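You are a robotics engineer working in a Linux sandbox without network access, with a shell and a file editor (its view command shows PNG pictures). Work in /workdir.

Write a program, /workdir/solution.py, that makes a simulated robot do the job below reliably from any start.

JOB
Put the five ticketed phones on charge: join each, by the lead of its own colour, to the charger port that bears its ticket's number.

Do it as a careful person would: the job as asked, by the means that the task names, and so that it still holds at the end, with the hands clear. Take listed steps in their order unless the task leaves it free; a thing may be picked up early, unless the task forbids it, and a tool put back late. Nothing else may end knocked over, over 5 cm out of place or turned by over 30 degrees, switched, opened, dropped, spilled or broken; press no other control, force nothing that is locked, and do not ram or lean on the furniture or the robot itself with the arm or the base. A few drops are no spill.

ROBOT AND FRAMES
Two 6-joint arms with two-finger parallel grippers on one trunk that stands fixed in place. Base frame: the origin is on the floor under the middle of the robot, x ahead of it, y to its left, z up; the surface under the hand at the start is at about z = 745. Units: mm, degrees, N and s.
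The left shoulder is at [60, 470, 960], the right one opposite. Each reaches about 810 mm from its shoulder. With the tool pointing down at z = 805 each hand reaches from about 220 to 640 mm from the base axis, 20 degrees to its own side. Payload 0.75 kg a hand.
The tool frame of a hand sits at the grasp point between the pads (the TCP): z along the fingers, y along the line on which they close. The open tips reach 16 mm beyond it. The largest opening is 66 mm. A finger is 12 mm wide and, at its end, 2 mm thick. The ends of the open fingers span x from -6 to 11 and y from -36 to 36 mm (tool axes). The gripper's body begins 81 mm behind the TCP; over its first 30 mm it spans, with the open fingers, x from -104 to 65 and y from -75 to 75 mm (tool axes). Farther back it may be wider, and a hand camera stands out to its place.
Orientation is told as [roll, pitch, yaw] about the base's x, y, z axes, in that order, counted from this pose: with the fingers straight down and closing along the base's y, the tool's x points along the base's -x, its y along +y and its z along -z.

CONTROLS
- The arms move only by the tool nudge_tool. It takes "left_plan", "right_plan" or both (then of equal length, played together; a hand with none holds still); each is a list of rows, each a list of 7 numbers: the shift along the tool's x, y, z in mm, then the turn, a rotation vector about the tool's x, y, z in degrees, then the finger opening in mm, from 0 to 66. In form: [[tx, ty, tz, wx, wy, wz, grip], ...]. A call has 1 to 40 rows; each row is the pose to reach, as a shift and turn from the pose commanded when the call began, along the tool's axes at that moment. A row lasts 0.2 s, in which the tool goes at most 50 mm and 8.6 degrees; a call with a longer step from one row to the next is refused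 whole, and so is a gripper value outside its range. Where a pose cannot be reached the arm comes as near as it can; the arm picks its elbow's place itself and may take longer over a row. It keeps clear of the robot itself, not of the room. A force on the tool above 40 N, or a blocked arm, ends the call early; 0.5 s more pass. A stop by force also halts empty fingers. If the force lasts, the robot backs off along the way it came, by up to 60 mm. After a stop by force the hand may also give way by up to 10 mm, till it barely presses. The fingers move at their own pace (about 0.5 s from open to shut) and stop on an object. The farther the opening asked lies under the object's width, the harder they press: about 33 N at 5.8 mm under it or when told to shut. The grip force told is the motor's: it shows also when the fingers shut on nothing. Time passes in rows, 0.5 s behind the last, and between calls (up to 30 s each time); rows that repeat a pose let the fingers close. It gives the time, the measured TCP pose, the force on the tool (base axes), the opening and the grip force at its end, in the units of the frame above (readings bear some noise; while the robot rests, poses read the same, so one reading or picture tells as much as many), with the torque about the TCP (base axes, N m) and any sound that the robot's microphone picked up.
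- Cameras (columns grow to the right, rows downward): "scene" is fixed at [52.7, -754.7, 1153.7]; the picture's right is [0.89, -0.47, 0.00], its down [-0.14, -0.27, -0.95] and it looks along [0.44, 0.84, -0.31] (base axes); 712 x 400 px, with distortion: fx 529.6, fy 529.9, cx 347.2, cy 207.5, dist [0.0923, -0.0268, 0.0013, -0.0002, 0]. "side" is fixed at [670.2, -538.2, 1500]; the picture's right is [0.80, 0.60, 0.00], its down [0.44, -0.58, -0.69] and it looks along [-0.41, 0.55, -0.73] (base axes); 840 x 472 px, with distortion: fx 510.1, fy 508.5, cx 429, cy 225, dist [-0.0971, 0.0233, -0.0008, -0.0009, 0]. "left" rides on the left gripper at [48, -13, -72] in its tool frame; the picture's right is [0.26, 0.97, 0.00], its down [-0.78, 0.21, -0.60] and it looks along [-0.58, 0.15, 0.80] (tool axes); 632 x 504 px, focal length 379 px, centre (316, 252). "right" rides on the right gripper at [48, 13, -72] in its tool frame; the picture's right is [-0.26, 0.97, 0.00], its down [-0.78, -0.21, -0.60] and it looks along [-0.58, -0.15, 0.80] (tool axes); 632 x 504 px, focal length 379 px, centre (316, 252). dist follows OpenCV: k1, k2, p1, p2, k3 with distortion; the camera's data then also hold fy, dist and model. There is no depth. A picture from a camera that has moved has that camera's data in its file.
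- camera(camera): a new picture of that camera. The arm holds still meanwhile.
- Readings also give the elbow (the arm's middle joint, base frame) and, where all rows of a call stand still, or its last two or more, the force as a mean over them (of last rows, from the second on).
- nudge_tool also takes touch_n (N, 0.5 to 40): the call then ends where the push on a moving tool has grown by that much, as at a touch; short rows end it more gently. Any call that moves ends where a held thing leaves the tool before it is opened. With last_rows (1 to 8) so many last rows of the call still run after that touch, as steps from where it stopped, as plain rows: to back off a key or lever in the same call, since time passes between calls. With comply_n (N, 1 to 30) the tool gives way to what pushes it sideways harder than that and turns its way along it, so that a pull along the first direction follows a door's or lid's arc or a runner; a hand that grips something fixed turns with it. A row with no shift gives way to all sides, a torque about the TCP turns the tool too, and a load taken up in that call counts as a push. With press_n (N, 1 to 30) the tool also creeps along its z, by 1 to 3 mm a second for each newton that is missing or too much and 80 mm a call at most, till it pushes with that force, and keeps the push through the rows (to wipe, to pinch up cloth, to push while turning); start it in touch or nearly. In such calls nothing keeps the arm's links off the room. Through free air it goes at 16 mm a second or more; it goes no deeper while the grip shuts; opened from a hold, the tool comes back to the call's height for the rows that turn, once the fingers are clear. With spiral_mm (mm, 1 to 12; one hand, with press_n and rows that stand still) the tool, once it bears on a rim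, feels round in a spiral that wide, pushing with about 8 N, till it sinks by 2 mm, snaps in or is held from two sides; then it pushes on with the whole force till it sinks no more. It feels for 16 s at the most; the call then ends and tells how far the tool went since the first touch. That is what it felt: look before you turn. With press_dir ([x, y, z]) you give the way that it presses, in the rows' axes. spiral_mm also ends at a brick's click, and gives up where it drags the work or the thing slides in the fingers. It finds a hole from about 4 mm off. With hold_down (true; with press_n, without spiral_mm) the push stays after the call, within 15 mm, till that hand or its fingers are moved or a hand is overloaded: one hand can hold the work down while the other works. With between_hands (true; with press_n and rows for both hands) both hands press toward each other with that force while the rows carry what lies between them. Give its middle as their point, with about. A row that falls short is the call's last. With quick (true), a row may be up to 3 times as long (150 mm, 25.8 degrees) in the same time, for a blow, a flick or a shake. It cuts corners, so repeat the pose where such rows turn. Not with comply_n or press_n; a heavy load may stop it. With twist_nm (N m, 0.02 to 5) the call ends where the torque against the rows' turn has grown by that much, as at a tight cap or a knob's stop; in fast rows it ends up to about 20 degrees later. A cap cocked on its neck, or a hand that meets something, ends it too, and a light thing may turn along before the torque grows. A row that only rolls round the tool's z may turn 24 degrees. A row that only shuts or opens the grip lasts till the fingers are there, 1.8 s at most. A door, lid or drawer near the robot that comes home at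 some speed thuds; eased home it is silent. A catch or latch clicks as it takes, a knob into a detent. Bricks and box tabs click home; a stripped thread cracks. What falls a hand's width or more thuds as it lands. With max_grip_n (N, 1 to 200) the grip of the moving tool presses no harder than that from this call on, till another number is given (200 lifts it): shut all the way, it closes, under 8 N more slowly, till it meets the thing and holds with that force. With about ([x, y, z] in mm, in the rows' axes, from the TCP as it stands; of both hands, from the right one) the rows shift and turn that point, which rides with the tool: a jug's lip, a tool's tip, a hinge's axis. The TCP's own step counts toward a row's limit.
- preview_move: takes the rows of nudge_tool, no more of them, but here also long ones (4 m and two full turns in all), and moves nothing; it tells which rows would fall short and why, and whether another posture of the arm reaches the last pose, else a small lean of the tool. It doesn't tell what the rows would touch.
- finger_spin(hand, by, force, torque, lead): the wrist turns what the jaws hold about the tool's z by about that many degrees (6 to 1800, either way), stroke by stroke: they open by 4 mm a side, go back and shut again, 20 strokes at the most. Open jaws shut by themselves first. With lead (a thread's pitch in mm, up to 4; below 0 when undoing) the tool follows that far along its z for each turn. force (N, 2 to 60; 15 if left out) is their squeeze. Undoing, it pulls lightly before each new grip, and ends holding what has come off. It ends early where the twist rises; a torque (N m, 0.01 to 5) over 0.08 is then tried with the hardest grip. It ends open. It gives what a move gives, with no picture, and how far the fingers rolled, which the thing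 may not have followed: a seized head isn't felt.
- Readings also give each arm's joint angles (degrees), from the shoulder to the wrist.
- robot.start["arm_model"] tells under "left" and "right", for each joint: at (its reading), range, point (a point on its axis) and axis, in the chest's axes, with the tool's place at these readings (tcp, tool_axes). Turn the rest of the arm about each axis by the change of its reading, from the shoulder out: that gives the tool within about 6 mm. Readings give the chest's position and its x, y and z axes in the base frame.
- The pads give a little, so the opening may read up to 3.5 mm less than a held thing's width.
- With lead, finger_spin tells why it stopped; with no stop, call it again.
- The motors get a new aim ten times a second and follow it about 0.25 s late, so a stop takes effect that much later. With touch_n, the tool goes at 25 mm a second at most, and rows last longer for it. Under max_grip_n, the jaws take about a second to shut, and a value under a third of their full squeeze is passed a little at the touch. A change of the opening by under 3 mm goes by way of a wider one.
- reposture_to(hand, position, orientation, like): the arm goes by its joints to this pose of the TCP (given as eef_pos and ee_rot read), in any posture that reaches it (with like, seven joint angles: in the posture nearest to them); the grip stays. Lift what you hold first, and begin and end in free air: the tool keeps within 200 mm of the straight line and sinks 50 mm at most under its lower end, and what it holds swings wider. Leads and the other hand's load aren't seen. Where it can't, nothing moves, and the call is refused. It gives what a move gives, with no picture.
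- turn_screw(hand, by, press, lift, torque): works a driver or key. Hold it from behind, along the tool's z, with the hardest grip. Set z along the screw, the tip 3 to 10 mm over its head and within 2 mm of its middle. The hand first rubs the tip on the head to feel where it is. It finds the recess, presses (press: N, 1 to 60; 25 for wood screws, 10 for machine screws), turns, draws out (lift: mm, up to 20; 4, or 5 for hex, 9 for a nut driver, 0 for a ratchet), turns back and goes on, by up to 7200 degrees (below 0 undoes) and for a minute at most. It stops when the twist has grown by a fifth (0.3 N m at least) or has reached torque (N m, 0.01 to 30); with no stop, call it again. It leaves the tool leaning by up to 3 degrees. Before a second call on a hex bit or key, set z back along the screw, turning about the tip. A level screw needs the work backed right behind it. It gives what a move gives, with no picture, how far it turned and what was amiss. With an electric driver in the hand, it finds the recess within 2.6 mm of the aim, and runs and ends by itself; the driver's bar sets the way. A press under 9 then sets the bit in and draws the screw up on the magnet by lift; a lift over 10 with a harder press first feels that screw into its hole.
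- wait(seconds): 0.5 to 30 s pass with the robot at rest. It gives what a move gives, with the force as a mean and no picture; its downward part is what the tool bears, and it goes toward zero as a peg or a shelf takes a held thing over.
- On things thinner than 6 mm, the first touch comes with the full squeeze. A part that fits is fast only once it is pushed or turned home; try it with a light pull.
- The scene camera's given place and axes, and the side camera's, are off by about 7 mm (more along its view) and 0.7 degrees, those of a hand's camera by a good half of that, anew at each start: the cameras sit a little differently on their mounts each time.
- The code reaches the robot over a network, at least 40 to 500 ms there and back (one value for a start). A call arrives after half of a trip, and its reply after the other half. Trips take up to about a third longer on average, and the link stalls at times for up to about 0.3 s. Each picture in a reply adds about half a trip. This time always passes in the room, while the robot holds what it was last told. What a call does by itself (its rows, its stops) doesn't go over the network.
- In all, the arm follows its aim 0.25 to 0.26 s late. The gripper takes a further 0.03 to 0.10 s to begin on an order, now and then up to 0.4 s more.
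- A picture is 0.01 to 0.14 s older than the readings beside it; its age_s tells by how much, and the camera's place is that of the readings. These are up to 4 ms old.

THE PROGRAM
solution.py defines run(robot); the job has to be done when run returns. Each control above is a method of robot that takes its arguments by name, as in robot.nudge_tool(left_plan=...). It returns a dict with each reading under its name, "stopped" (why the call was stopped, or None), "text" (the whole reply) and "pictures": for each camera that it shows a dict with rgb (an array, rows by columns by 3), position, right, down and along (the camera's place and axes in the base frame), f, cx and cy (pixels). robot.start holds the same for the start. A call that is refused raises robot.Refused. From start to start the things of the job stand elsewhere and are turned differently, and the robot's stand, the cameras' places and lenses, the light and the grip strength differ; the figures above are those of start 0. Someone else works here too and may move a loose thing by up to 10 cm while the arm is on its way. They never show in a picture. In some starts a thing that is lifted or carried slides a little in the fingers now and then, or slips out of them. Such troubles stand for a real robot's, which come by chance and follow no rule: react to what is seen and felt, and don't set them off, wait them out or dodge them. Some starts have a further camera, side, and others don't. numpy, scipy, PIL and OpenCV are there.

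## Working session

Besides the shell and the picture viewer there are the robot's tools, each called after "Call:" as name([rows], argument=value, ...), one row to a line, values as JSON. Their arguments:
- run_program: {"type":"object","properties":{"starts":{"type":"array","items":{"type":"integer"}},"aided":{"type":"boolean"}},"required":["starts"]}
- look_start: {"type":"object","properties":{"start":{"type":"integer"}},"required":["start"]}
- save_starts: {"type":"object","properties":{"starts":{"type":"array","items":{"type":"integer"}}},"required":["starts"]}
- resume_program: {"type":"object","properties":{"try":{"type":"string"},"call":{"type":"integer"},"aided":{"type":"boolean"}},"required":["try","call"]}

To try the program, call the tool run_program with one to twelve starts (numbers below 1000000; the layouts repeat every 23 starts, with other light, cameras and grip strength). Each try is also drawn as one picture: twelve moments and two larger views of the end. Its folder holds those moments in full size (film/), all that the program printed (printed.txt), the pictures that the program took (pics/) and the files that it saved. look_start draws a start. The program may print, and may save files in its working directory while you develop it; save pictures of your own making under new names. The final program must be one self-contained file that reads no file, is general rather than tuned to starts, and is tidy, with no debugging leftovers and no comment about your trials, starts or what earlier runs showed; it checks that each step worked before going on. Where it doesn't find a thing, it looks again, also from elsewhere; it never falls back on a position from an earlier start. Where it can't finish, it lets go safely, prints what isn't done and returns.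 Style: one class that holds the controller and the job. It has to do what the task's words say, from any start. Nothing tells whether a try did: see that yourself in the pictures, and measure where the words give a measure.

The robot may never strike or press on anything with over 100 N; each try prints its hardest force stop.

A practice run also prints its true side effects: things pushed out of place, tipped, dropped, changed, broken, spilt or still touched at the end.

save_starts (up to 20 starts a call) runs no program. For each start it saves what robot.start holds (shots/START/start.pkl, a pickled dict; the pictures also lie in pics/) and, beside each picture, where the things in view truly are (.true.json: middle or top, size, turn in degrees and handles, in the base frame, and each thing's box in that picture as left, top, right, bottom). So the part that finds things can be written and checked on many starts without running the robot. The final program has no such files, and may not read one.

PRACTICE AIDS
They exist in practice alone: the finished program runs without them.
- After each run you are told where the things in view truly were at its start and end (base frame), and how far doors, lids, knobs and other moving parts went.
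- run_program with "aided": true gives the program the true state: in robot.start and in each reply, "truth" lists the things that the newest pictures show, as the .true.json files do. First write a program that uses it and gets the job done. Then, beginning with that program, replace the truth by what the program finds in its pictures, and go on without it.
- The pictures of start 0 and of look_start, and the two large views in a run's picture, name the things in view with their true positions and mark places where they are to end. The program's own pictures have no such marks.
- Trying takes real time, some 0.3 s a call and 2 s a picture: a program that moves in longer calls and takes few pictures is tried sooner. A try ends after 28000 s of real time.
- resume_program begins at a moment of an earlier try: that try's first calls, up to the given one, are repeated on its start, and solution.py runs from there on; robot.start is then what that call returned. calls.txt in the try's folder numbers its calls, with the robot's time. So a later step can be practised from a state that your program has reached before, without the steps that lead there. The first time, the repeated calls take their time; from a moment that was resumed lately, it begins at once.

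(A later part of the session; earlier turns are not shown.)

```bash
cd /workdir; cat src/e_job.py | sed -n 1,420p
```

```text
    # ------------------------------------------------------------------ looking about

    def survey(self):
        """Finds the rack with both hands, reads the tickets and notes where the plugs lie."""
        views = []
        for arm in self.arms:
            self.sight_fingers(arm)
        for aside in ((0, 0, 0), (-40, 50, 40), (20, -30, -30)):
            for arm in self.arms:
                seen = []
                for place, pitch in (((400, 130, 960), -25), ((380, 20, 930), -10), ((400, 260, 930), -15)):
                    self.travel(arm, self.from_base(arm, np.add(place, aside) * (1, arm.side, 1), pitch=pitch))
                    seen.append(self.look(arm))
                for y in (0, 150, 260) if arm.side > 0 else (-175, -290, -360):
                    goal = hand_pose(np.add((-160, y, 150), aside), pitch=-5)
                    if any(view.rack_points for view in seen) and self.ease(arm, goal, SCANT):
                        self.travel(arm, goal)
                        seen.append(self.look(arm))
                arm.located = arm.located or sum(view.rack_points > 0 for view in seen) >= 3
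                views += [view for view in seen if view.rack_points]
            if all(arm.located for arm in self.arms) and self.read_tickets(views):
                break
        else:
            raise RuntimeError("the charger and the tickets could not be made out")
        for view in views:
            self.chart(view)
        for y in range(-300, 301, 150):
            self.look_down((-285, y), NEAR_LOOK, self.nearer_arms(y))
        for plug in self.plugs:
            fit = self.spot_plug(plug)
            if fit and fit.merit > 0.6:
                plug.pose, plug.seen = fit.pose, True
        for plug in self.plugs:
            plug.side = 1 if plug.pose[1, 3] > plug.partner.pose[1, 3] else -1

    def nearer_arms(self, y):
        """Both arms; first the one on whose side a place lies."""
        return sorted(self.arms, key=lambda arm: -arm.side * (y + arm.state[RACK][1]))

    def look_down(self, place, height, arms, offset=(0, 0)):
        """Looks down on a place of the table with the first hand that gets there."""
        for aside, arm in itertools.product((0, 45, 90), arms):
            x, y = min(place[0] + 24 - height / 3, -55) + offset[0], place[1] + (aside + offset[1]) * arm.side
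            goal = hand_pose((x, y, height))
            if self.ease(arm, goal, SCANT) > 10:
                self.travel(arm, goal, grip=66)
                return self.chart(self.look(arm))

    def find(self, plug):
        """Finds a plug from close above, from two sides if in doubt; looks all over the table if need be."""
        self.views, last = [], middle_of(plug.pose)[:2]
        others = grid((-80, -240), np.arange(-440, 441, 160) + self.random.uniform(-40, 40))
        others = sorted(others, key=lambda place: np.hypot(*(place - last)))
        if plug.partner.seated:
            others = [place for place in others if abs(place[1] - plug.partner.hole) < 450]
        for place, height in [(last, NEAR_LOOK), (last, WIDE_LOOK), *((place, WIDE_LOOK) for place in others)]:
            offset = (0, 0)
            for _ in range(4):
                between = abs(place[1] + self.arms[0].state[RACK][1]) < 70
                self.look_down(place, height, self.nearer_arms(plug.hole if between else place[1]), offset)
                fit = self.spot_plug(plug)
                if not fit or fit.merit < 0.5:
                    break
                plain = fit.quality > 0.82 and middle_of(fit.pose)[2] < 6 and not plug.setbacks
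                if fit.close_looks + plain >= 2 and fit.merit > 0.68:
                    plug.pose, plug.seen = fit.pose, True
                    return
                if fit.close_looks == 3:
                    break
                place, height, offset = middle_of(fit.pose), NEAR_LOOK, ((0, 0), (-45, 35), (10, -35))[fit.close_looks]
        if not fit or fit.merit < 0.45 or not fit.close_looks:
            raise RuntimeError("it was not found")
        plug.pose, plug.seen = fit.pose, True

    # ------------------------------------------------------------------ planning

    def crossings(self):
        """For each lead and each other one, how often the recent pictures show it between two bits of the other."""
        counts = np.zeros((UNSEEN + 1, UNSEEN + 1))
        for view in self.views:
            thin = np.where(cv2.blur(np.float32(view.table < SEAM), (25, 25)) > 0.6, UNSEEN, view.table)
            for step in itertools.product(range(-8, 9, 2), range(0, 9, 2)):
                one, other = np.roll(thin, step, (0, 1)), np.roll(thin, np.negative(step), (0, 1))
                between = (one == other) & (one != thin)
                np.add.at(counts, (thin[between], one[between]), 1)
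        return counts

    def working_order(self):
        """The plugs, lead by lead, so that none is pulled from under another lead, and few come to lie under one.

        What slack a lead has left trails toward where it came from. A lead twists where one end is carried past the
        other, and would roll a loose plug over; so that is left for its second end.
        """
        def covers(lead, plug):
            low, high = sorted(end.hole for end in lead.plugs)
            trail = 0.45 * (1 - (high - low) / SLACK_SPAN) * np.mean([end.pose[1, 3] - end.hole for end in lead.plugs])
            outside = max(low + min(trail, 0) - plug.pose[1, 3], plug.pose[1, 3] - high - max(trail, 0))
            return np.clip(1 - outside / 50, 0, 1) * (1 + (abs(trail) > 60))

        def hindrance(leads):
            return sum(sum(covers(lead, plug) for lead in leads[:rank]) ** 2 * (0.5 + abs(plug.hole - plug.pose[1, 3]) / 200)
                       + 5 * sum(on_top[later.number, lead.number] for lead in leads[:rank])
                       for rank, later in enumerate(leads) for plug in later.plugs)

        def strain(plug):
            span = plug.side * (plug.hole - plug.partner.pose[1, 3])
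            return max(30 - span, span / 100)

        crossings = self.crossings()
        on_top = crossings > 2 * crossings.T + 15
        leads = min(itertools.permutations(self.leads), key=hindrance)
        return [plug for lead in leads for plug in sorted(lead.plugs, key=strain)]

    def clutter(self, lead, place, width, opening):
        """How much of the room that the open fingers need round a part of a lead is taken up by other things.

        A cable that hangs above the table counts for less; it is known by a second picture that sees past it.
        """
        x, y = np.meshgrid(np.arange(-8, 8.1), np.arange(-opening / 2 - 3, opening / 2 + 3.1))
        pixels = cells(carry(place, np.dstack([x, y, 0 * x])))
        labels = sample(self.table, pixels, UNSEEN)
        others = (labels < FREE) & ((labels != lead.number) | (np.abs(y) > width / 2 + 2.5))
        seen = np.array([sample(view.table, pixels, UNSEEN) for view in self.witnesses(place[:3, 3])] + [labels])
        hanging = np.any((seen == FREE) | ((seen == lead.number) & (np.abs(y) < width / 2)), 0)
        return np.mean(others * (1 - 0.7 * hanging)) + 0.1 * np.mean(labels == UNSEEN)

    def trace_cable(self, plug):
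        """Poses along the cable behind a lying plug, where the map shows it."""
        place, across, found = level(plug.pose) @ frame(shift=(-plug.size.body[0] - 3, 0, 0)), np.arange(-6, 6.1), []
        place[2, 3] = CABLE
        for _ in range(22):
            place = nudged(place, (0, 0, 0, -5, 0, 0))
            own = sample(self.table, cells(carry(place, [[(0, y, 0) for y in across]])), UNSEEN)[0] == plug.lead.number
            if 3 <= own.sum() <= 9:
                aside = across[own].mean()
                place = nudged(place, (0, 0, -aside / 9, 0, aside, 0))
                found.append(place)
        return found

    def grips(self, plug):
        """Ways to take a loose plug by its body, or else by its cable; the best come first."""
        (lying, width, height), found = footing(plug), []
        squarely = width > height and abs(plug.pose[2, 0]) < 0.3
        for behind, spare in itertools.product((12.5, 16, 9.5, 19, 6, 22, 1), (14, 8)):
            clutter = self.clutter(plug.lead, lying @ frame(shift=(-behind, 0, 0)), width, width + spare)
            headroom = 2 if clutter > 0.01 and not plug.setbacks % 2 else 7 + 4 * bool(plug.spots)
            leans = ((-33, 0), (-25, 0.2), (-18, 0.5)) if behind > 5 else ((FRONT_LEAN, 0),)
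            for lean, cost, reverse in [(*each, False) for each in leans] + [(0, 0.6, False), (0, 1.6, True)]:
                found.append(SimpleNamespace(
                    pose=grip_on(height, lean, behind, reverse), opening=width + spare, on_body=True,
                    parting=height + headroom, plugs_in=squarely and lean < 0 and 9 < behind < 20,
                    cost=cost + 40 * clutter + abs(behind - 13) / 8 * (behind > 5) + 0.3 * (spare < 10)))
        for place in self.trace_cable(plug) if lying[2, 3] < 12 else ():
            cost = max(9 - 2.5 * plug.setbacks, 1) + 40 * self.clutter(plug.lead, place, 2 * CABLE, 15) + apart(place, lying) / 40
            for lean, reverse in ((0, False), (-25, False), (0, True)):
                found.append(SimpleNamespace(pose=inverse(lying) @ place @ grip_on(2 * CABLE, lean, 0, reverse), opening=15,
                                             on_body=False, parting=8, plugs_in=False, cost=cost + reverse - lean / 50))
        for grip in found:
            grip.cost += min(plug.setbacks, 5) * 0.7 * self.random.random()
            grip.cost += max(0, ROOM[0] - 20 - (lying @ grip.pose)[0, 3]) / 15 * (1 + plug.setbacks)
        found = [grip for grip in found if self.has_room(lying @ grip.pose, grip.opening)]
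        return lying, sorted(found, key=lambda grip: grip.cost)

    def ease_at_hole(self, arm, plug, held_at):
        """With how much ease a hand that holds a plug so gets it home."""
        return self.ease(arm, seat_of(plug, -plug.size.nose[0] - 3) @ held_at, SCANT)

    def plan_leg(self, plug):
        """The hand and the grip with which to take a plug, and the way on from there.

        It is plugged in directly, after it has gone from hand to hand once or there and back, or else laid down again.
        """
        (lying, grips), best = self.grips(plug), None
        on_edge = not any(grip.plugs_in for grip in grips) and footing(plug)[1] < footing(plug)[2]
        for grip, (rank, arm) in itertools.product(grips, enumerate(self.nearer_arms(plug.hole))):
            rear, front = covered_by(grip.pose)
            ways = {"laid down": 4 + 2 * on_edge + rank * (1.5 + 2 * len(plug.spots))}
            if grip.on_body and (rear > -10 if rank else front < -11):
                ways["passed"] = (1.5 if rank else 3) + plug.ways.count("passed")
            if grip.plugs_in and self.spare_reach(arm, seat_of(plug) @ grip.pose) > 3 + 6 * rank * (1 + plug.setbacks):
                ways["direct"] = 0.2 * rank + plug.ways.count("direct")
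            if best and grip.cost + min(ways.values()) >= best.cost:
                continue
            taking = self.ease(arm, lying @ grip.pose)
            if taking > 8:
                if "direct" in ways:
                    plugging = self.ease_at_hole(arm, plug, grip.pose)
                    ways["direct"] += max(0, 20 - plugging) / 8 if plugging > 8 else np.inf
                way = min(ways, key=ways.get)
                cost = grip.cost + ways[way] + max(0, 20 - taking) / 15 + max(0, 12 - self.spare_reach(arm, lying @ grip.pose)) / 6
                if best is None or cost < best.cost:
                    best = SimpleNamespace(arm=arm, grip=grip, way=way, cost=cost)
        if best is None:
            raise RuntimeError("no hand reaches it")
        return best

    def plan_pass(self, giver, at_front):
        """The poses of both hands, the giver's first, in which the other takes the held plug in the air; or None."""
        plug, best, most = giver.held, None, 12
        given, taken = inverse(plug.in_hand), second_grip(plug, at_front)
        if taken is None:
            return None
        between = (giver.side * (roll_of(taken) - roll_of(given)) - 70 * DEG) % np.pi + 70 * DEG
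        given, taken = (frame((turn - roll_of(grip), 0, 0)) @ grip for grip, turn in ((given, -giver.side * between), (taken, 0)))
        x, y, z = np.subtract(MEETING, giver.state[RACK][:3])
        y = np.clip(y, plug.partner.hole - 200, plug.partner.hole + 200) if plug.partner.seated else y
        for yaw, roll in itertools.product((0, 20, -20), range(20, 100, 15)):
            pose = frame((0, 0, yaw * DEG * giver.side), (x, y, z)) @ frame((roll * DEG * giver.side, 0, 0))
            ease = self.ease(giver, pose @ given) if between - roll * DEG < 105 * DEG else 0
            if ease > most:
                ease = min(ease, self.ease(self.other(giver), pose @ taken))
            if ease > most:
                best, most = (pose @ given, pose @ taken), ease
            if most > 25:
                break
        return best

    def clearances(self, plug, spots):
        """How far a plug would lie from the other leads at each of some spots."""
        clear = np.uint8((self.table == FREE) | (self.table == plug.lead.number))
        for other in self.plugs:
            if other is not plug:
                pose, tail = seat_of(other) if other.seated else other.pose, 90 if other is plug.partner else 45
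                cv2.line(clear, *np.int32(cells(carry(pose, [(5, 0, 0), (-tail, 0, 0)]))), 0, 34 if other.seated else 16)
        outline = np.array([(along, side, 0, 1) for along, width in ((-36, 0), (-24, 6), (-12, 8), (0, 8), (6, 0))
                            for side in (-width, width)])
        return sample(cv2.distanceTransform(clear, cv2.DIST_L2, 3), cells((spots @ outline.T).transpose(0, 2, 1))).min(1)

    def free_spot(self, arm, plug, held_at, near=None):
        """A clear place where this hand can lay a plug down, best within reach of the hand that plugs it in; or None.

        The stiff lead swings a plug round when it is let go, the farther the more it was carried sideways, and
        rolls it over if it is laid close to the lead's other end or beyond it.
        """
        x, y, turn = grid(range(*ROOM, 10), range(-400, 401, 10), (0, -15, 15)).T
        now = heading(plug.pose) / DEG
        swung = np.clip(now + (y - plug.pose[1, 3]) / 3.5, min(now, -60), max(now, 60))
        spots = level_poses(x, y, np.clip(swung, -60, 60) + turn)
        taker = self.nearer_arms(plug.hole)[0]
        spare = np.min([[self.spare_reach(taker, level_poses(x, y, swung + doubt) @ grip_on(8, lean, 12.5))
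                         for lean in (-33, -18, 0)] for doubt in (-15, 15)], 0)
        costs = np.maximum(25 - spare.max(0), 0) / 2 + np.clip((20 - spare[:2].max(0)) / 5, 0, 6)
        if near is not None:
            costs = np.minimum(costs, 10) + np.maximum(np.abs(np.hypot(x - near[0], y - near[1]) - 45) - 15, 0) / 3
        anchor = (seat_of(plug.partner) if plug.partner.seated else plug.partner.pose)[:2, 3]
        costs += np.abs(turn) / 8 + np.abs(y - plug.pose[1, 3]) / 60 + np.abs(x + 110) / 60
        if plug.side * (plug.pose[1, 3] - anchor[1]) > 0:
            costs += np.clip((115 - plug.side * (y - anchor[1])) / 5, 0, 15)
        costs += np.maximum(150 - np.hypot(*(carry(plug.pose, (-150, 0, 0))[:2] - np.c_[x, y]).T), 0) / 12
        costs -= np.minimum(self.clearances(plug, spots), 20)
        costs += np.maximum(np.hypot(x - anchor[0], y - anchor[1]) - SLACK_SPAN, 0) / (2 if plug.partner.seated else 20)
        costs += sum(8 * np.exp(-np.hypot(x - spot[0], y - spot[1]) / 40) for spot in plug.spots)
        for index in np.argsort(costs + 1000 * (self.spare_reach(arm, spots @ held_at) < 5))[:400]:
            if self.has_room(spots[index] @ held_at, 30) and self.ease(arm, spots[index] @ held_at) > 10:
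                return spots[index]
        return None

    # ------------------------------------------------------------------ handling a plug

    def approach(self, arm, plug, grip):
        """Brings the open fingers above a loose plug and looks whether it is still there; gives the pose to grip at."""
        goal = footing(plug)[0] @ grip.pose
        rise = max(OVER_CABLES - carry(goal, TIPS)[2], 30)
        self.travel(arm, goal @ frame(shift=(0, 0, rise / goal[2, 2])), grip=grip.opening + 14)
        view = self.look(arm)
        self.chart(view)
        fit = self.refit(plug)
        spine = project(view, view.camera, carry(plug.pose, grid(range(-21, 0, 2), (0,), (0,)))[None])
        if fit and fit.quality > 0.65 and same_place(fit.pose, plug.pose):
            plug.pose = fit.pose if grip.on_body else plug.pose
        elif np.mean(sample(view.loose, spine, UNSEEN) == FREE) > 0.35:
            raise RuntimeError("it no longer lies where it lay")
        return footing(plug)[0] @ grip.pose

    def pick(self, arm, plug, grip):
        """Takes a loose plug, draws it back from under whatever lies across it, and lifts it.

        The fingers go down shut and open only just above it, so that no other cable comes between them.
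        """
        goal = self.approach(arm, plug, grip)
        self.set_grip(arm, 1)
        self.move(arm, shifted(goal, (0, 0, grip.parting + 3)), stride=8)
        self.settle(arm, shifted(goal, (0, 0, grip.parting)), (2, 1.2, 2.5, 1.5))
        self.set_grip(arm, grip.opening)
        if self.settle(arm, goal, (2.5, 2, 1, np.inf)) > 3.5:
            raise RuntimeError("the fingers came down on something")
        self.set_grip(arm, 0)
        self.judge_width(arm, plug, grip)
        if not grip.on_body:
            view = self.look(arm)
            self.chart(view)
            if self.draped(arm, view, plug.lead, grid(range(10, 17), (-1, 0, 1), (14,))):
                raise RuntimeError("the fingers closed on another lead")
        arm.held, plug.in_hand, here = plug, inverse(goal) @ plug.pose, self.tool(arm)
        back = unit(here[:3, 0] * (1, 1, 0)) * np.sign(-grip.pose[0, 0]) * (25 if grip.on_body else min(15 - grip.pose[0, 3], 70))
        if not self.has_room(shifted(here, 1.3 * back), arm.width) or here[0, 3] + back[0] < ROOM[0] - 40:
            back *= 0
        self.move(arm, shifted(here, back * 0.25 + (0, 0, 5)), shifted(here, back * 0.9 + (0, 0, 14)),
                  shifted(here, back + (0, 0, 45)), stride=10)

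    @staticmethod
    def judge_width(arm, plug, grip):
        """Checks by the opening of the shut fingers that they hold what they should."""
        width, (_, *section) = arm.width + PAD_GIVE, plug.size.body
        if grip.on_body and not plug.partner.seated and abs(width - plug.partner.size.body[1]) < 0.7:
            plug.pose, plug.partner.pose = plug.partner.pose, plug.pose
            raise RuntimeError("the fingers closed on the other end of its lead")
        least, most = (section[1] - 1.3, np.hypot(*section) + 0.8) if grip.on_body else (1.5, 2.3 * SLEEVE)
        if width < least:
            plug.mistakes.append(plug.pose)
        if not least < width < most:
            raise RuntimeError("the fingers did not close on it alone")

    def lay_down(self, arm, nearby):
        """Lays the held plug on a clear place: nearby, or else within reach of the hand that plugs it in."""
        plug = arm.held
        for held_at in laying_poses(plug, arm.width + 12):
            spot = self.free_spot(arm, plug, held_at, (self.tool(arm) @ plug.in_hand)[:2, 3] if nearby else None)
            if spot is not None:
                break
        else:
            raise RuntimeError("there is no room to lay it down")
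        self.travel(arm, shifted(spot @ held_at, (0, 0, 14)))
        self.move(arm, spot @ held_at, stride=4)
        plug.pose, plug.seen, plug.mistakes = spot, False, []
        plug.spots.append(spot[:2, 3])
        self.let_go(arm)

    def let_go(self, arm, spare=12):
        self.set_grip(arm, min(arm.width + spare, 66))
        arm.held, here = None, self.tool(arm)
        self.move(arm, shifted(here, (0, 0, 14) - here[:3, 2] * 8), shifted(here, (0, 0, 25) - here[:3, 2] * 40), stride=10)

    def hand_over(self, giver, given, taken, width):
        """Passes the held plug to the other hand, which takes it across that width."""
        plug, taker = giver.held, self.other(giver)
        grip = inverse(given @ plug.in_hand) @ taken
        self.travel(giver, given)
        self.check_hold(giver, to_plug_in=False)
        goal, taker.parked = self.tool(giver) @ plug.in_hand @ grip, False
        try:
            self.move(taker, goal @ frame(shift=(0, 0, -40)), grip=width + 16)
            self.look(taker)
            self.move(taker, goal @ frame(shift=(0, 0, -14)), stride=8)
            for before in (14, 0):
                self.settle(taker, goal @ frame(shift=(0, 0, -before)), (1.5, 2, 2, 2))
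            self.set_grip(taker, 0)
            if abs(taker.width + PAD_GIVE - width) > 1.5:
                raise RuntimeError("the other hand did not get hold of it")
            giver.held, taker.held = None, plug
            plug.in_hand = inverse(grip) @ frame((np.pi * round(roll_of(grip) / np.pi), 0, 0))
        finally:
            idle = taker if giver.held else giver
            self.set_grip(idle, min(idle.width + 10, 66))
            self.move(idle, self.tool(idle) @ frame(shift=(0, 0, -45)), stride=10)
            self.park(idle)
        self.check_hold(taker, to_plug_in=False)

    def check_hold(self, arm, to_plug_in=True):
        """Looks how the plug sits between the fingers."""
        if not self.sight_held_plug(arm, self.look(arm)) or (to_plug_in and not fit_to_plug_in(arm.held)):
            raise RuntimeError("it is not held as it should be")

    def nose(self, arm):
        """Where the tip of the held plug's nose is."""
        return carry(self.tool(arm), nose_tip(arm.held))

    def line_up(self, arm, mouth, gaps):
        """Brings the tip of the plug's nose before a place at the mouth of its hole, in ever shorter steps."""
        plug = arm.held
        for gap in gaps:
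            self.move(arm, seat_of(plug, gap) @ inverse(plug.in_hand), stride=6)
            self.check_hold(arm)
        for _ in range(8):
            at = self.nose(arm)
            if at[0] > -3.5 and np.abs(at[1:] - mouth).max() < 0.6:
                break
            self.trim(arm, nose_tip(plug), (min(0.5 * at[0], -2), *mouth))

    def feed(self, arm, mouth):
        """Feeds the nose forward in short steps and pushes the harder, the more it is held up; True if it snaps in.

        Each joint is sent beyond its place by what it yields under the push, so that the push stays straight.
        """
        wrist, way, drift = arm.command[3:], np.zeros(3), np.zeros(3)
        push, depth, inside, self.snapped = 0.0, -np.inf, False, False
        for count in range(36):
            at, shift = self.leverage(arm, nose_tip(arm.held))
            if not inside and at[0] > ENTERED:
                inside, mouth = True, at[1:]
            gained, depth = at[0] - depth, at[0]
            if gained < 0.4:
                push += 2.5 if inside else 2 if depth > -1.5 else 0.7
            if self.snapped or push > np.interp(depth, (0, ENTERED), (PUSH_FEELING, PUSH_HOME)) or np.linalg.norm(arm.force) > 30:
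                break
            miss = mouth - at[1:]
            if inside:
                miss -= np.clip(miss, -0.4, 0.4)
            step = np.linalg.solve(shift[:, :3], np.r_[1.0, miss])
            way = np.where(np.abs(step) > SMALLEST_STEP, np.sign(step), way)
            drift += np.linalg.solve(shift[:, :3], np.r_[0, miss]) * 0.8 * (count > 0)
            sag, friction = self.softness(arm, arm.joints)
            command = np.r_[(arm.joints + sag)[:3] + step + drift + way * (friction[:3] - 0.08 * DEG), wrist]
            self.send(arm, [command + push * shift[0] / STIFFNESS])
        slack = np.r_[(arm.joints + self.softness(arm, arm.joints)[0])[:3], wrist]
        self.send(arm, [(arm.command + slack) / 2, slack])
        return self.snapped and depth > ENTERED

    def plug_in(self, arm):
        plug = arm.held
        self.travel(arm, shifted(seat_of(plug, 28) @ inverse(plug.in_hand), (0, 0, 15)))
        for attempt, aside in enumerate(FEELING):
            mouth = np.add((plug.hole, HOLE_HEIGHT), aside)
            self.line_up(arm, mouth, (13,) if attempt else (24, 13))
            plug.seated = self.feed(arm, mouth)
            if not plug.seated:
                self.check_hold(arm)
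                plug.seated = self.nose(arm)[0] > plug.size.nose[0] - 1
            if plug.seated:
```

```bash
cd /workdir; cat src/e_job.py | sed -n 420,530p; cat dev.py
```

```text
            if plug.seated:
                return self.let_go(arm, 8 if plug.kind == "large" else 16)
        raise RuntimeError("it did not go into its hole")

    def advance(self, plug):
        """Takes a plug into its hole, or else to a place from where that can be done."""
        self.find(plug)
        leg = self.plan_leg(plug)
        arms = sorted(self.arms, key=lambda arm: arm is not leg.arm)
        if leg.grip.cost > 2:
            self.look_down(carry(plug.pose, (-65, 0, 0)), NEAR_LOOK, arms)
            leg = self.plan_leg(plug)
        arm, grip = leg.arm, leg.grip
        spot = self.free_spot(arm, plug, shifted(grip.pose, (0, 0, 4))) if grip.on_body and leg.way == "laid down" else None
        if spot is not None:
            self.look_down((-150, spot[1, 3]), WIDE_LOOK, arms)
        plug.ways.append(leg.way)
        self.pick(arm, plug, grip)
        if not grip.on_body:
            return self.lay_down(arm, nearby=True)
        view = self.look(arm)
        seen = self.sight_held_plug(arm, view)
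        self.chart(view)
        body = carry(plug.in_hand, grid(range(-20, 0, 2), range(-4, 5, 2), (0, 3)))
        if self.draped(arm, view, plug.lead, body) or not (seen or abs(arm.width + PAD_GIVE - plug.size.body[1]) < 1):
            raise RuntimeError("something else came up with it")
        for _ in range(4 * seen):
            nearer = arm is self.nearer_arms(plug.hole)[0]
            if fit_to_plug_in(plug) and self.ease_at_hole(arm, plug, inverse(plug.in_hand)) > (3 if nearer or leg.way == "direct" else 15):
                return self.plug_in(arm)
            poses = self.plan_pass(arm, nearer)
            if poses is None:
                break
            self.hand_over(arm, *poses, plug.size.body[1 + nearer])
            arm = self.other(arm)
        self.lay_down(arm, nearby=leg.way == "direct")

    def recover(self, arm):
        """Brings a hand that was at work back to a safe state, empty and above the table."""
        plug, here = arm.held, self.tool(arm)
        if plug:
            plug.pose, plug.seen = frame((0, 0, heading(here @ plug.in_hand)), (min(here[0, 3], -20), here[1, 3], 0)), False
            with contextlib.suppress(*self.troubles):
                if not (plug.kind == "small" and self.nose(arm)[0] > 1.5):
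                    self.move(arm, shifted(here, (-15 * (here[0, 3] > -60), 0, 1)), stride=5)
                    if arm.width > 0.8:
                        return self.lay_down(arm, nearby=True)
        if plug or here[2, 3] < TRAVEL_HEIGHT - 15:
            with contextlib.suppress(*self.troubles):
                self.let_go(arm, 8)

    # ------------------------------------------------------------------ the job

    def is_home(self, plug):
        """Looks whether a plug still sits fully in its hole; where other leads hide it, its snap is trusted."""
        arm, evidence = self.nearer_arms(plug.hole)[0], 0
        for back, height, pitch in ((-70, 150, -5), (-60, 115, -5), (-85, 105, -20)):
            goal = hand_pose((back, plug.hole, height), pitch=pitch)
            if self.ease(arm, goal, SCANT):
                self.travel(arm, goal, grip=66)
                view = self.look(arm)
                self.chart(view)
                presence, gap = self.sight_seat(view, plug)
                if gap is not None and gap < (2.0 if self.popped else 2.6):
                    return True
                evidence += presence if gap is None else -2
        return evidence > -0.7

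    def inspect(self):
        """Looks at every plug that is taken to be in its hole; those that are not count as loose again."""
        self.views = []
        for plug in sorted(self.plugs, key=lambda plug: plug.hole):
            if plug.seated and not self.is_home(plug):
                plug.seated, plug.seen, plug.pose = False, False, frame(shift=(-50, plug.hole, 0))
        self.popped = False

    def take_turn(self, plug):
        """Gets a plug one step on, and looks over the others when all seem to be in or one was heard to come out."""
        plug.turns += 1
        try:
            self.advance(plug)
        except self.troubles as trouble:
            print(f"Setback with the {plug.kind} plug for bay {plug.lead.number + 1}: {trouble}")
            plug.setbacks += 1
            for arm in self.arms:
                self.recover(arm)
                with contextlib.suppress(*self.troubles):
                    self.park(arm)
        for _ in range(3):
            if self.popped or all(each.seated for each in self.plugs):
                with contextlib.suppress(*self.troubles):
                    return self.inspect()

    def work(self):
        try:
            self.survey()
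            order = self.working_order()
            for _ in range(TURNS):
                loose = [plug for plug in order if not plug.seated]
                if loose:
                    self.take_turn(min(loose, key=lambda plug: plug.turns // TURNS_IN_A_ROW))
        except self.troubles as trouble:
            print("Given up:", trouble)
        for arm in self.arms:
            with contextlib.suppress(*self.troubles):
                self.park(arm)
        for plug in self.plugs:
            if not plug.seated:
                print(f"Not done: the {plug.kind} plug for bay {plug.lead.number + 1} is not plugged in.")


import pickle, os, time, traceback
np.set_printoptions(suppress=True, linewidth=200, precision=1)
COL = ['purple', 'green', 'blue', 'yellow', 'red']
def say(*a): print(*a, file=open('notes.txt', 'a'))
def fmt(T): return '%s %s' % (T[:3, 3].round(1), Rotation.from_matrix(T[:3, :3] * [-1, 1, -1]).as_euler('xyz', degrees=True).round(1))
def fmp(T): return 'None' if T is None else '%s %s' % (T[:3, 3].round(1), Rotation.from_matrix(T[:3, :3]).as_euler('xyz', degrees=True).round(1))
def nm(p): return '%s %s' % (p.kind, COL[p.lead.number])
class Spy:
    def __init__(s, robot): s.r = robot; s.start = robot.start; s.n = 0; s.truth = {}; s.last = robot.start; s.Refused = robot.Refused; s.c = None; s.tn = {}
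    def __getattr__(s, name):
        f = getattr(s.r, name)
        def call(**k):
            rep = f(**k); s.n += 1
            for t in rep.get('truth', []):
                s.truth[t['name']] = t; s.tn[t['name']] = s.n
                if 'phone' in t['name'] and s.c is None: s.c = round((t['centre'][1] - BAYS[COL.index(t['name'].split()[0])] - 5) / 50) * 50 + 5
            if name != 'camera':
                s.last = rep
                if rep.get('stopped'): say('    STOPPED', s.n, rep['stopped'])
                if 'heard' in rep['text']: say('    heard', s.n, [l for l in rep['text'].split('\n') if 'heard' in l])
            return rep
        return call
class Dev(ChargingJob):
    def save(s, tag):
        d = {k: v for k, v in s.__dict__.items() if k not in ('robot', 'views', 'troubles')}
        pickle.dump((s.robot.n, d), open('ck%04d.pkl' % s.robot.n, 'wb')); say('CK', s.robot.n, 't%.0f' % s.robot.last['time'], tag)
    def follow(s, arm, path):
        q0 = arm.joints
        try: super().follow(arm, path)
        finally: say('  #%d %s t%.0f' % (s.robot.n, arm.name[0], s.robot.last['time']), fmt(s.tool(arm)), 'want', ((path[-1] - q0)[:3] / DEG * 100).round().astype(int), 'miss', ((arm.joints - path[-1]) / DEG * 100).round().astype(int), 'F', arm.force, 'w', arm.width, 'j5 %.0f' % (arm.joints[4] / DEG), s.robot.last['stopped'] or '')
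    def trim(s, arm, point, place):
        super().trim(arm, point, place); say('     trim to', np.array(place), 'off', carry(s.tool(arm), point) - place)
    def sight_rack(s, arm, view):
        a = s.tool(arm); view.n = s.robot.n
        pickle.dump((s.robot.n, s.arms.index(arm) if False else int(arm is s.arms[1]), {k: v for k, v in s.__dict__.items() if k not in ('robot', 'table', 'views', 'troubles')}, {k: t for k, t in s.robot.truth.items() if s.robot.tn[k] == s.robot.n}, s.robot.c), open('looks.pkl', 'ab'))
        n = super().sight_rack(arm, view); d = twist(inverse(a) @ s.tool(arm))
        say('  #%d look %s' % (s.robot.n, arm.name[0]), n, (d[:3] / DEG).round(1), d[3:].round(1)); return n
    def survey(s):
        super().survey()
        for p in s.plugs: say('SURVEY', nm(p), p.hole, fmp(p.pose), true_plug(s, p, 99))
    def take_turn(s, plug):
        super().take_turn(plug); say('TRIED', nm(plug), plug.seated, 't%.0f' % s.robot.last['time'])
    def advance(s, plug, *a):
        s.save('ADVANCE ' + nm(plug))
        if s.robot.last['time'] > s.limit: raise TimeoutError
        try: return super().advance(plug, *a)
        except Exception as e: say('SETBACK', nm(plug), repr(e)); raise
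    def find(s, plug):
        super().find(plug); say(' found', nm(plug), fmp(plug.pose), true_plug(s, plug))
    def spot_plug(s, plug):
        t = time.process_time(); f = super().spot_plug(plug)
        say('   fit', nm(plug), f and '%s q %.2f (%.2f %.2f) m %.2f looks %d' % (fmp(f.pose), f.quality, f.score, f.share, f.merit, f.close_looks), 'cpu %.1f' % (time.process_time() - t))
        return f
    def approach(s, arm, plug, grip):
        g = super().approach(arm, plug, grip); say('   approach', fmp(plug.pose), true_plug(s, plug), 'goal', fmt(g)); return g
    def settle(s, arm, goal, tolerance):
        r = super().settle(arm, goal, tolerance); say('   settled %.1f above' % r); return r
    def sight_seat(s, view, plug):
        r = super().sight_seat(view, plug); say('   seat', nm(plug), r, true_plug(s, plug)); return r
    def plan_pass(s, giver, front):
        t = time.process_time(); p = super().plan_pass(giver, front); say(' MEETING', front, np.round(covered_by(inverse(giver.held.in_hand)), 1), p and (fmt(p[0]), fmt(p[1])), 'cpu %.1f' % (time.process_time() - t)); return p
    def hand_over(s, giver, *a):
        say(' PASS from', giver.name); r = super().hand_over(giver, *a); say(' PASSED t%.0f' % s.robot.last['time']); return r
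    def draped(s, *a):
        r = super().draped(*a)
        if r: say('   DRAPED')
        return r
    def recover(s, arm):
        say('   recover', arm.name); super().recover(arm)
    def working_order(s):
        c = s.crossings(); say('CROSS', ['%s/%s %d:%d' % (COL[a], COL[b], c[a, b], c[b, a]) for a in range(5) for b in range(a) if c[a, b] + c[b, a]])
        o = super().working_order(); say('ORDER', [nm(p) for p in o]); return o
    def plan_leg(s, plug):
        t = time.process_time(); l = super().plan_leg(plug); say(' leg', l.arm.name, l.way, 'cost %.1f grip %.1f' % (l.cost, l.grip.cost), fmt(l.grip.pose), l.grip.opening, 'body' if l.grip.on_body else 'CABLE', 'cpu %.1f' % (time.process_time() - t)); return l
    def free_spot(s, *a):
        t = time.process_time(); p = super().free_spot(*a); say(' spot', fmp(p), 'cpu %.1f' % (time.process_time() - t)); return p
    def set_grip(s, arm, width):
        super().set_grip(arm, width); say(' grip', width, '->', arm.width, s.robot.last[arm.name + '_grip_force'], 'F', arm.force)
    def sight_held_plug(s, arm, view):
        ok = super().sight_held_plug(arm, view); p = arm.held
        say(' held', ok, fmt(inverse(p.in_hand)), ok and round(p.fit.share, 2), fmp(s.tool(arm) @ p.in_hand), true_plug(s, p)); return ok
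    def send(s, arm, commands):
        try: super().send(arm, commands)
        finally:
            if s.feeding: p = arm.held; say('      #%d tip' % s.robot.n, carry(s.tool(arm), nose_tip(p)) - (0, p.hole, 40), 'F', arm.force, 'M', (arm.torque * 1000).round(), 'e', ((arm.command - arm.joints - s.softness(arm, arm.joints)[0]) / DEG).round(1), 'w', arm.width)
    feeding = False; limit = 1e9
    def feed(s, arm, mouth):
        p = arm.held; a = carry(s.tool(arm), nose_tip(p)) - (0, p.hole, 40); s.feeding = True; n = s.robot.n
        try: d = super().feed(arm, mouth)
        finally: s.feeding = False
        say(' FEED', arm.name, nm(p), mouth - (p.hole, 40), 'from', a, 'to', carry(s.tool(arm), nose_tip(p)) - (0, p.hole, 40), 'SNAP' if s.snapped else 'no', d, 'calls', s.robot.n - n)
        if s.peek:
            keep = p.in_hand, arm.state, arm.covariance; s.sight_held_plug(arm, s.look(arm)); p.in_hand, arm.state, arm.covariance = keep
        return d
    peek = False
    def inspect(s):
        s.save('INSPECT'); super().inspect(); say('INSPECTED', [nm(p) for p in s.plugs if not p.seated])
def resume(robot, path):
    j = Dev.__new__(Dev); n, d = pickle.load(open(path, 'rb')); j.__dict__.update(d); j.robot = Spy(robot); j.robot.n = n; j.views = []; j.troubles = (RuntimeError, robot.Refused)
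    for arm in j.arms:
        if arm.name + '_eef_pos' in robot.start:
            q = arm.joints; j.take_readings(arm, robot.start); arm.command = arm.command + arm.joints - q
    return j
def true_plug(j, plug, age=0):
    name = nm(plug) + ' plug'; t = j.robot.truth.get(name)
    if not t or j.robot.tn[name] < j.robot.n - age: return ''
    a = (t['yaw'] + 90) * DEG; d = (plug.size.body[0] - plug.size.nose[0]) / 2
    return 'TRUE %s yaw %s tilt %s' % ((np.array(t['centre']) - (525, j.robot.c or 0, 745) + (d * np.cos(a), d * np.sin(a), 0)).round(1), t['yaw'] + 90, '%s z%s' % (t.get('tilt'), np.array(t.get('foot_top_z', [0, 0])) - 745))
```

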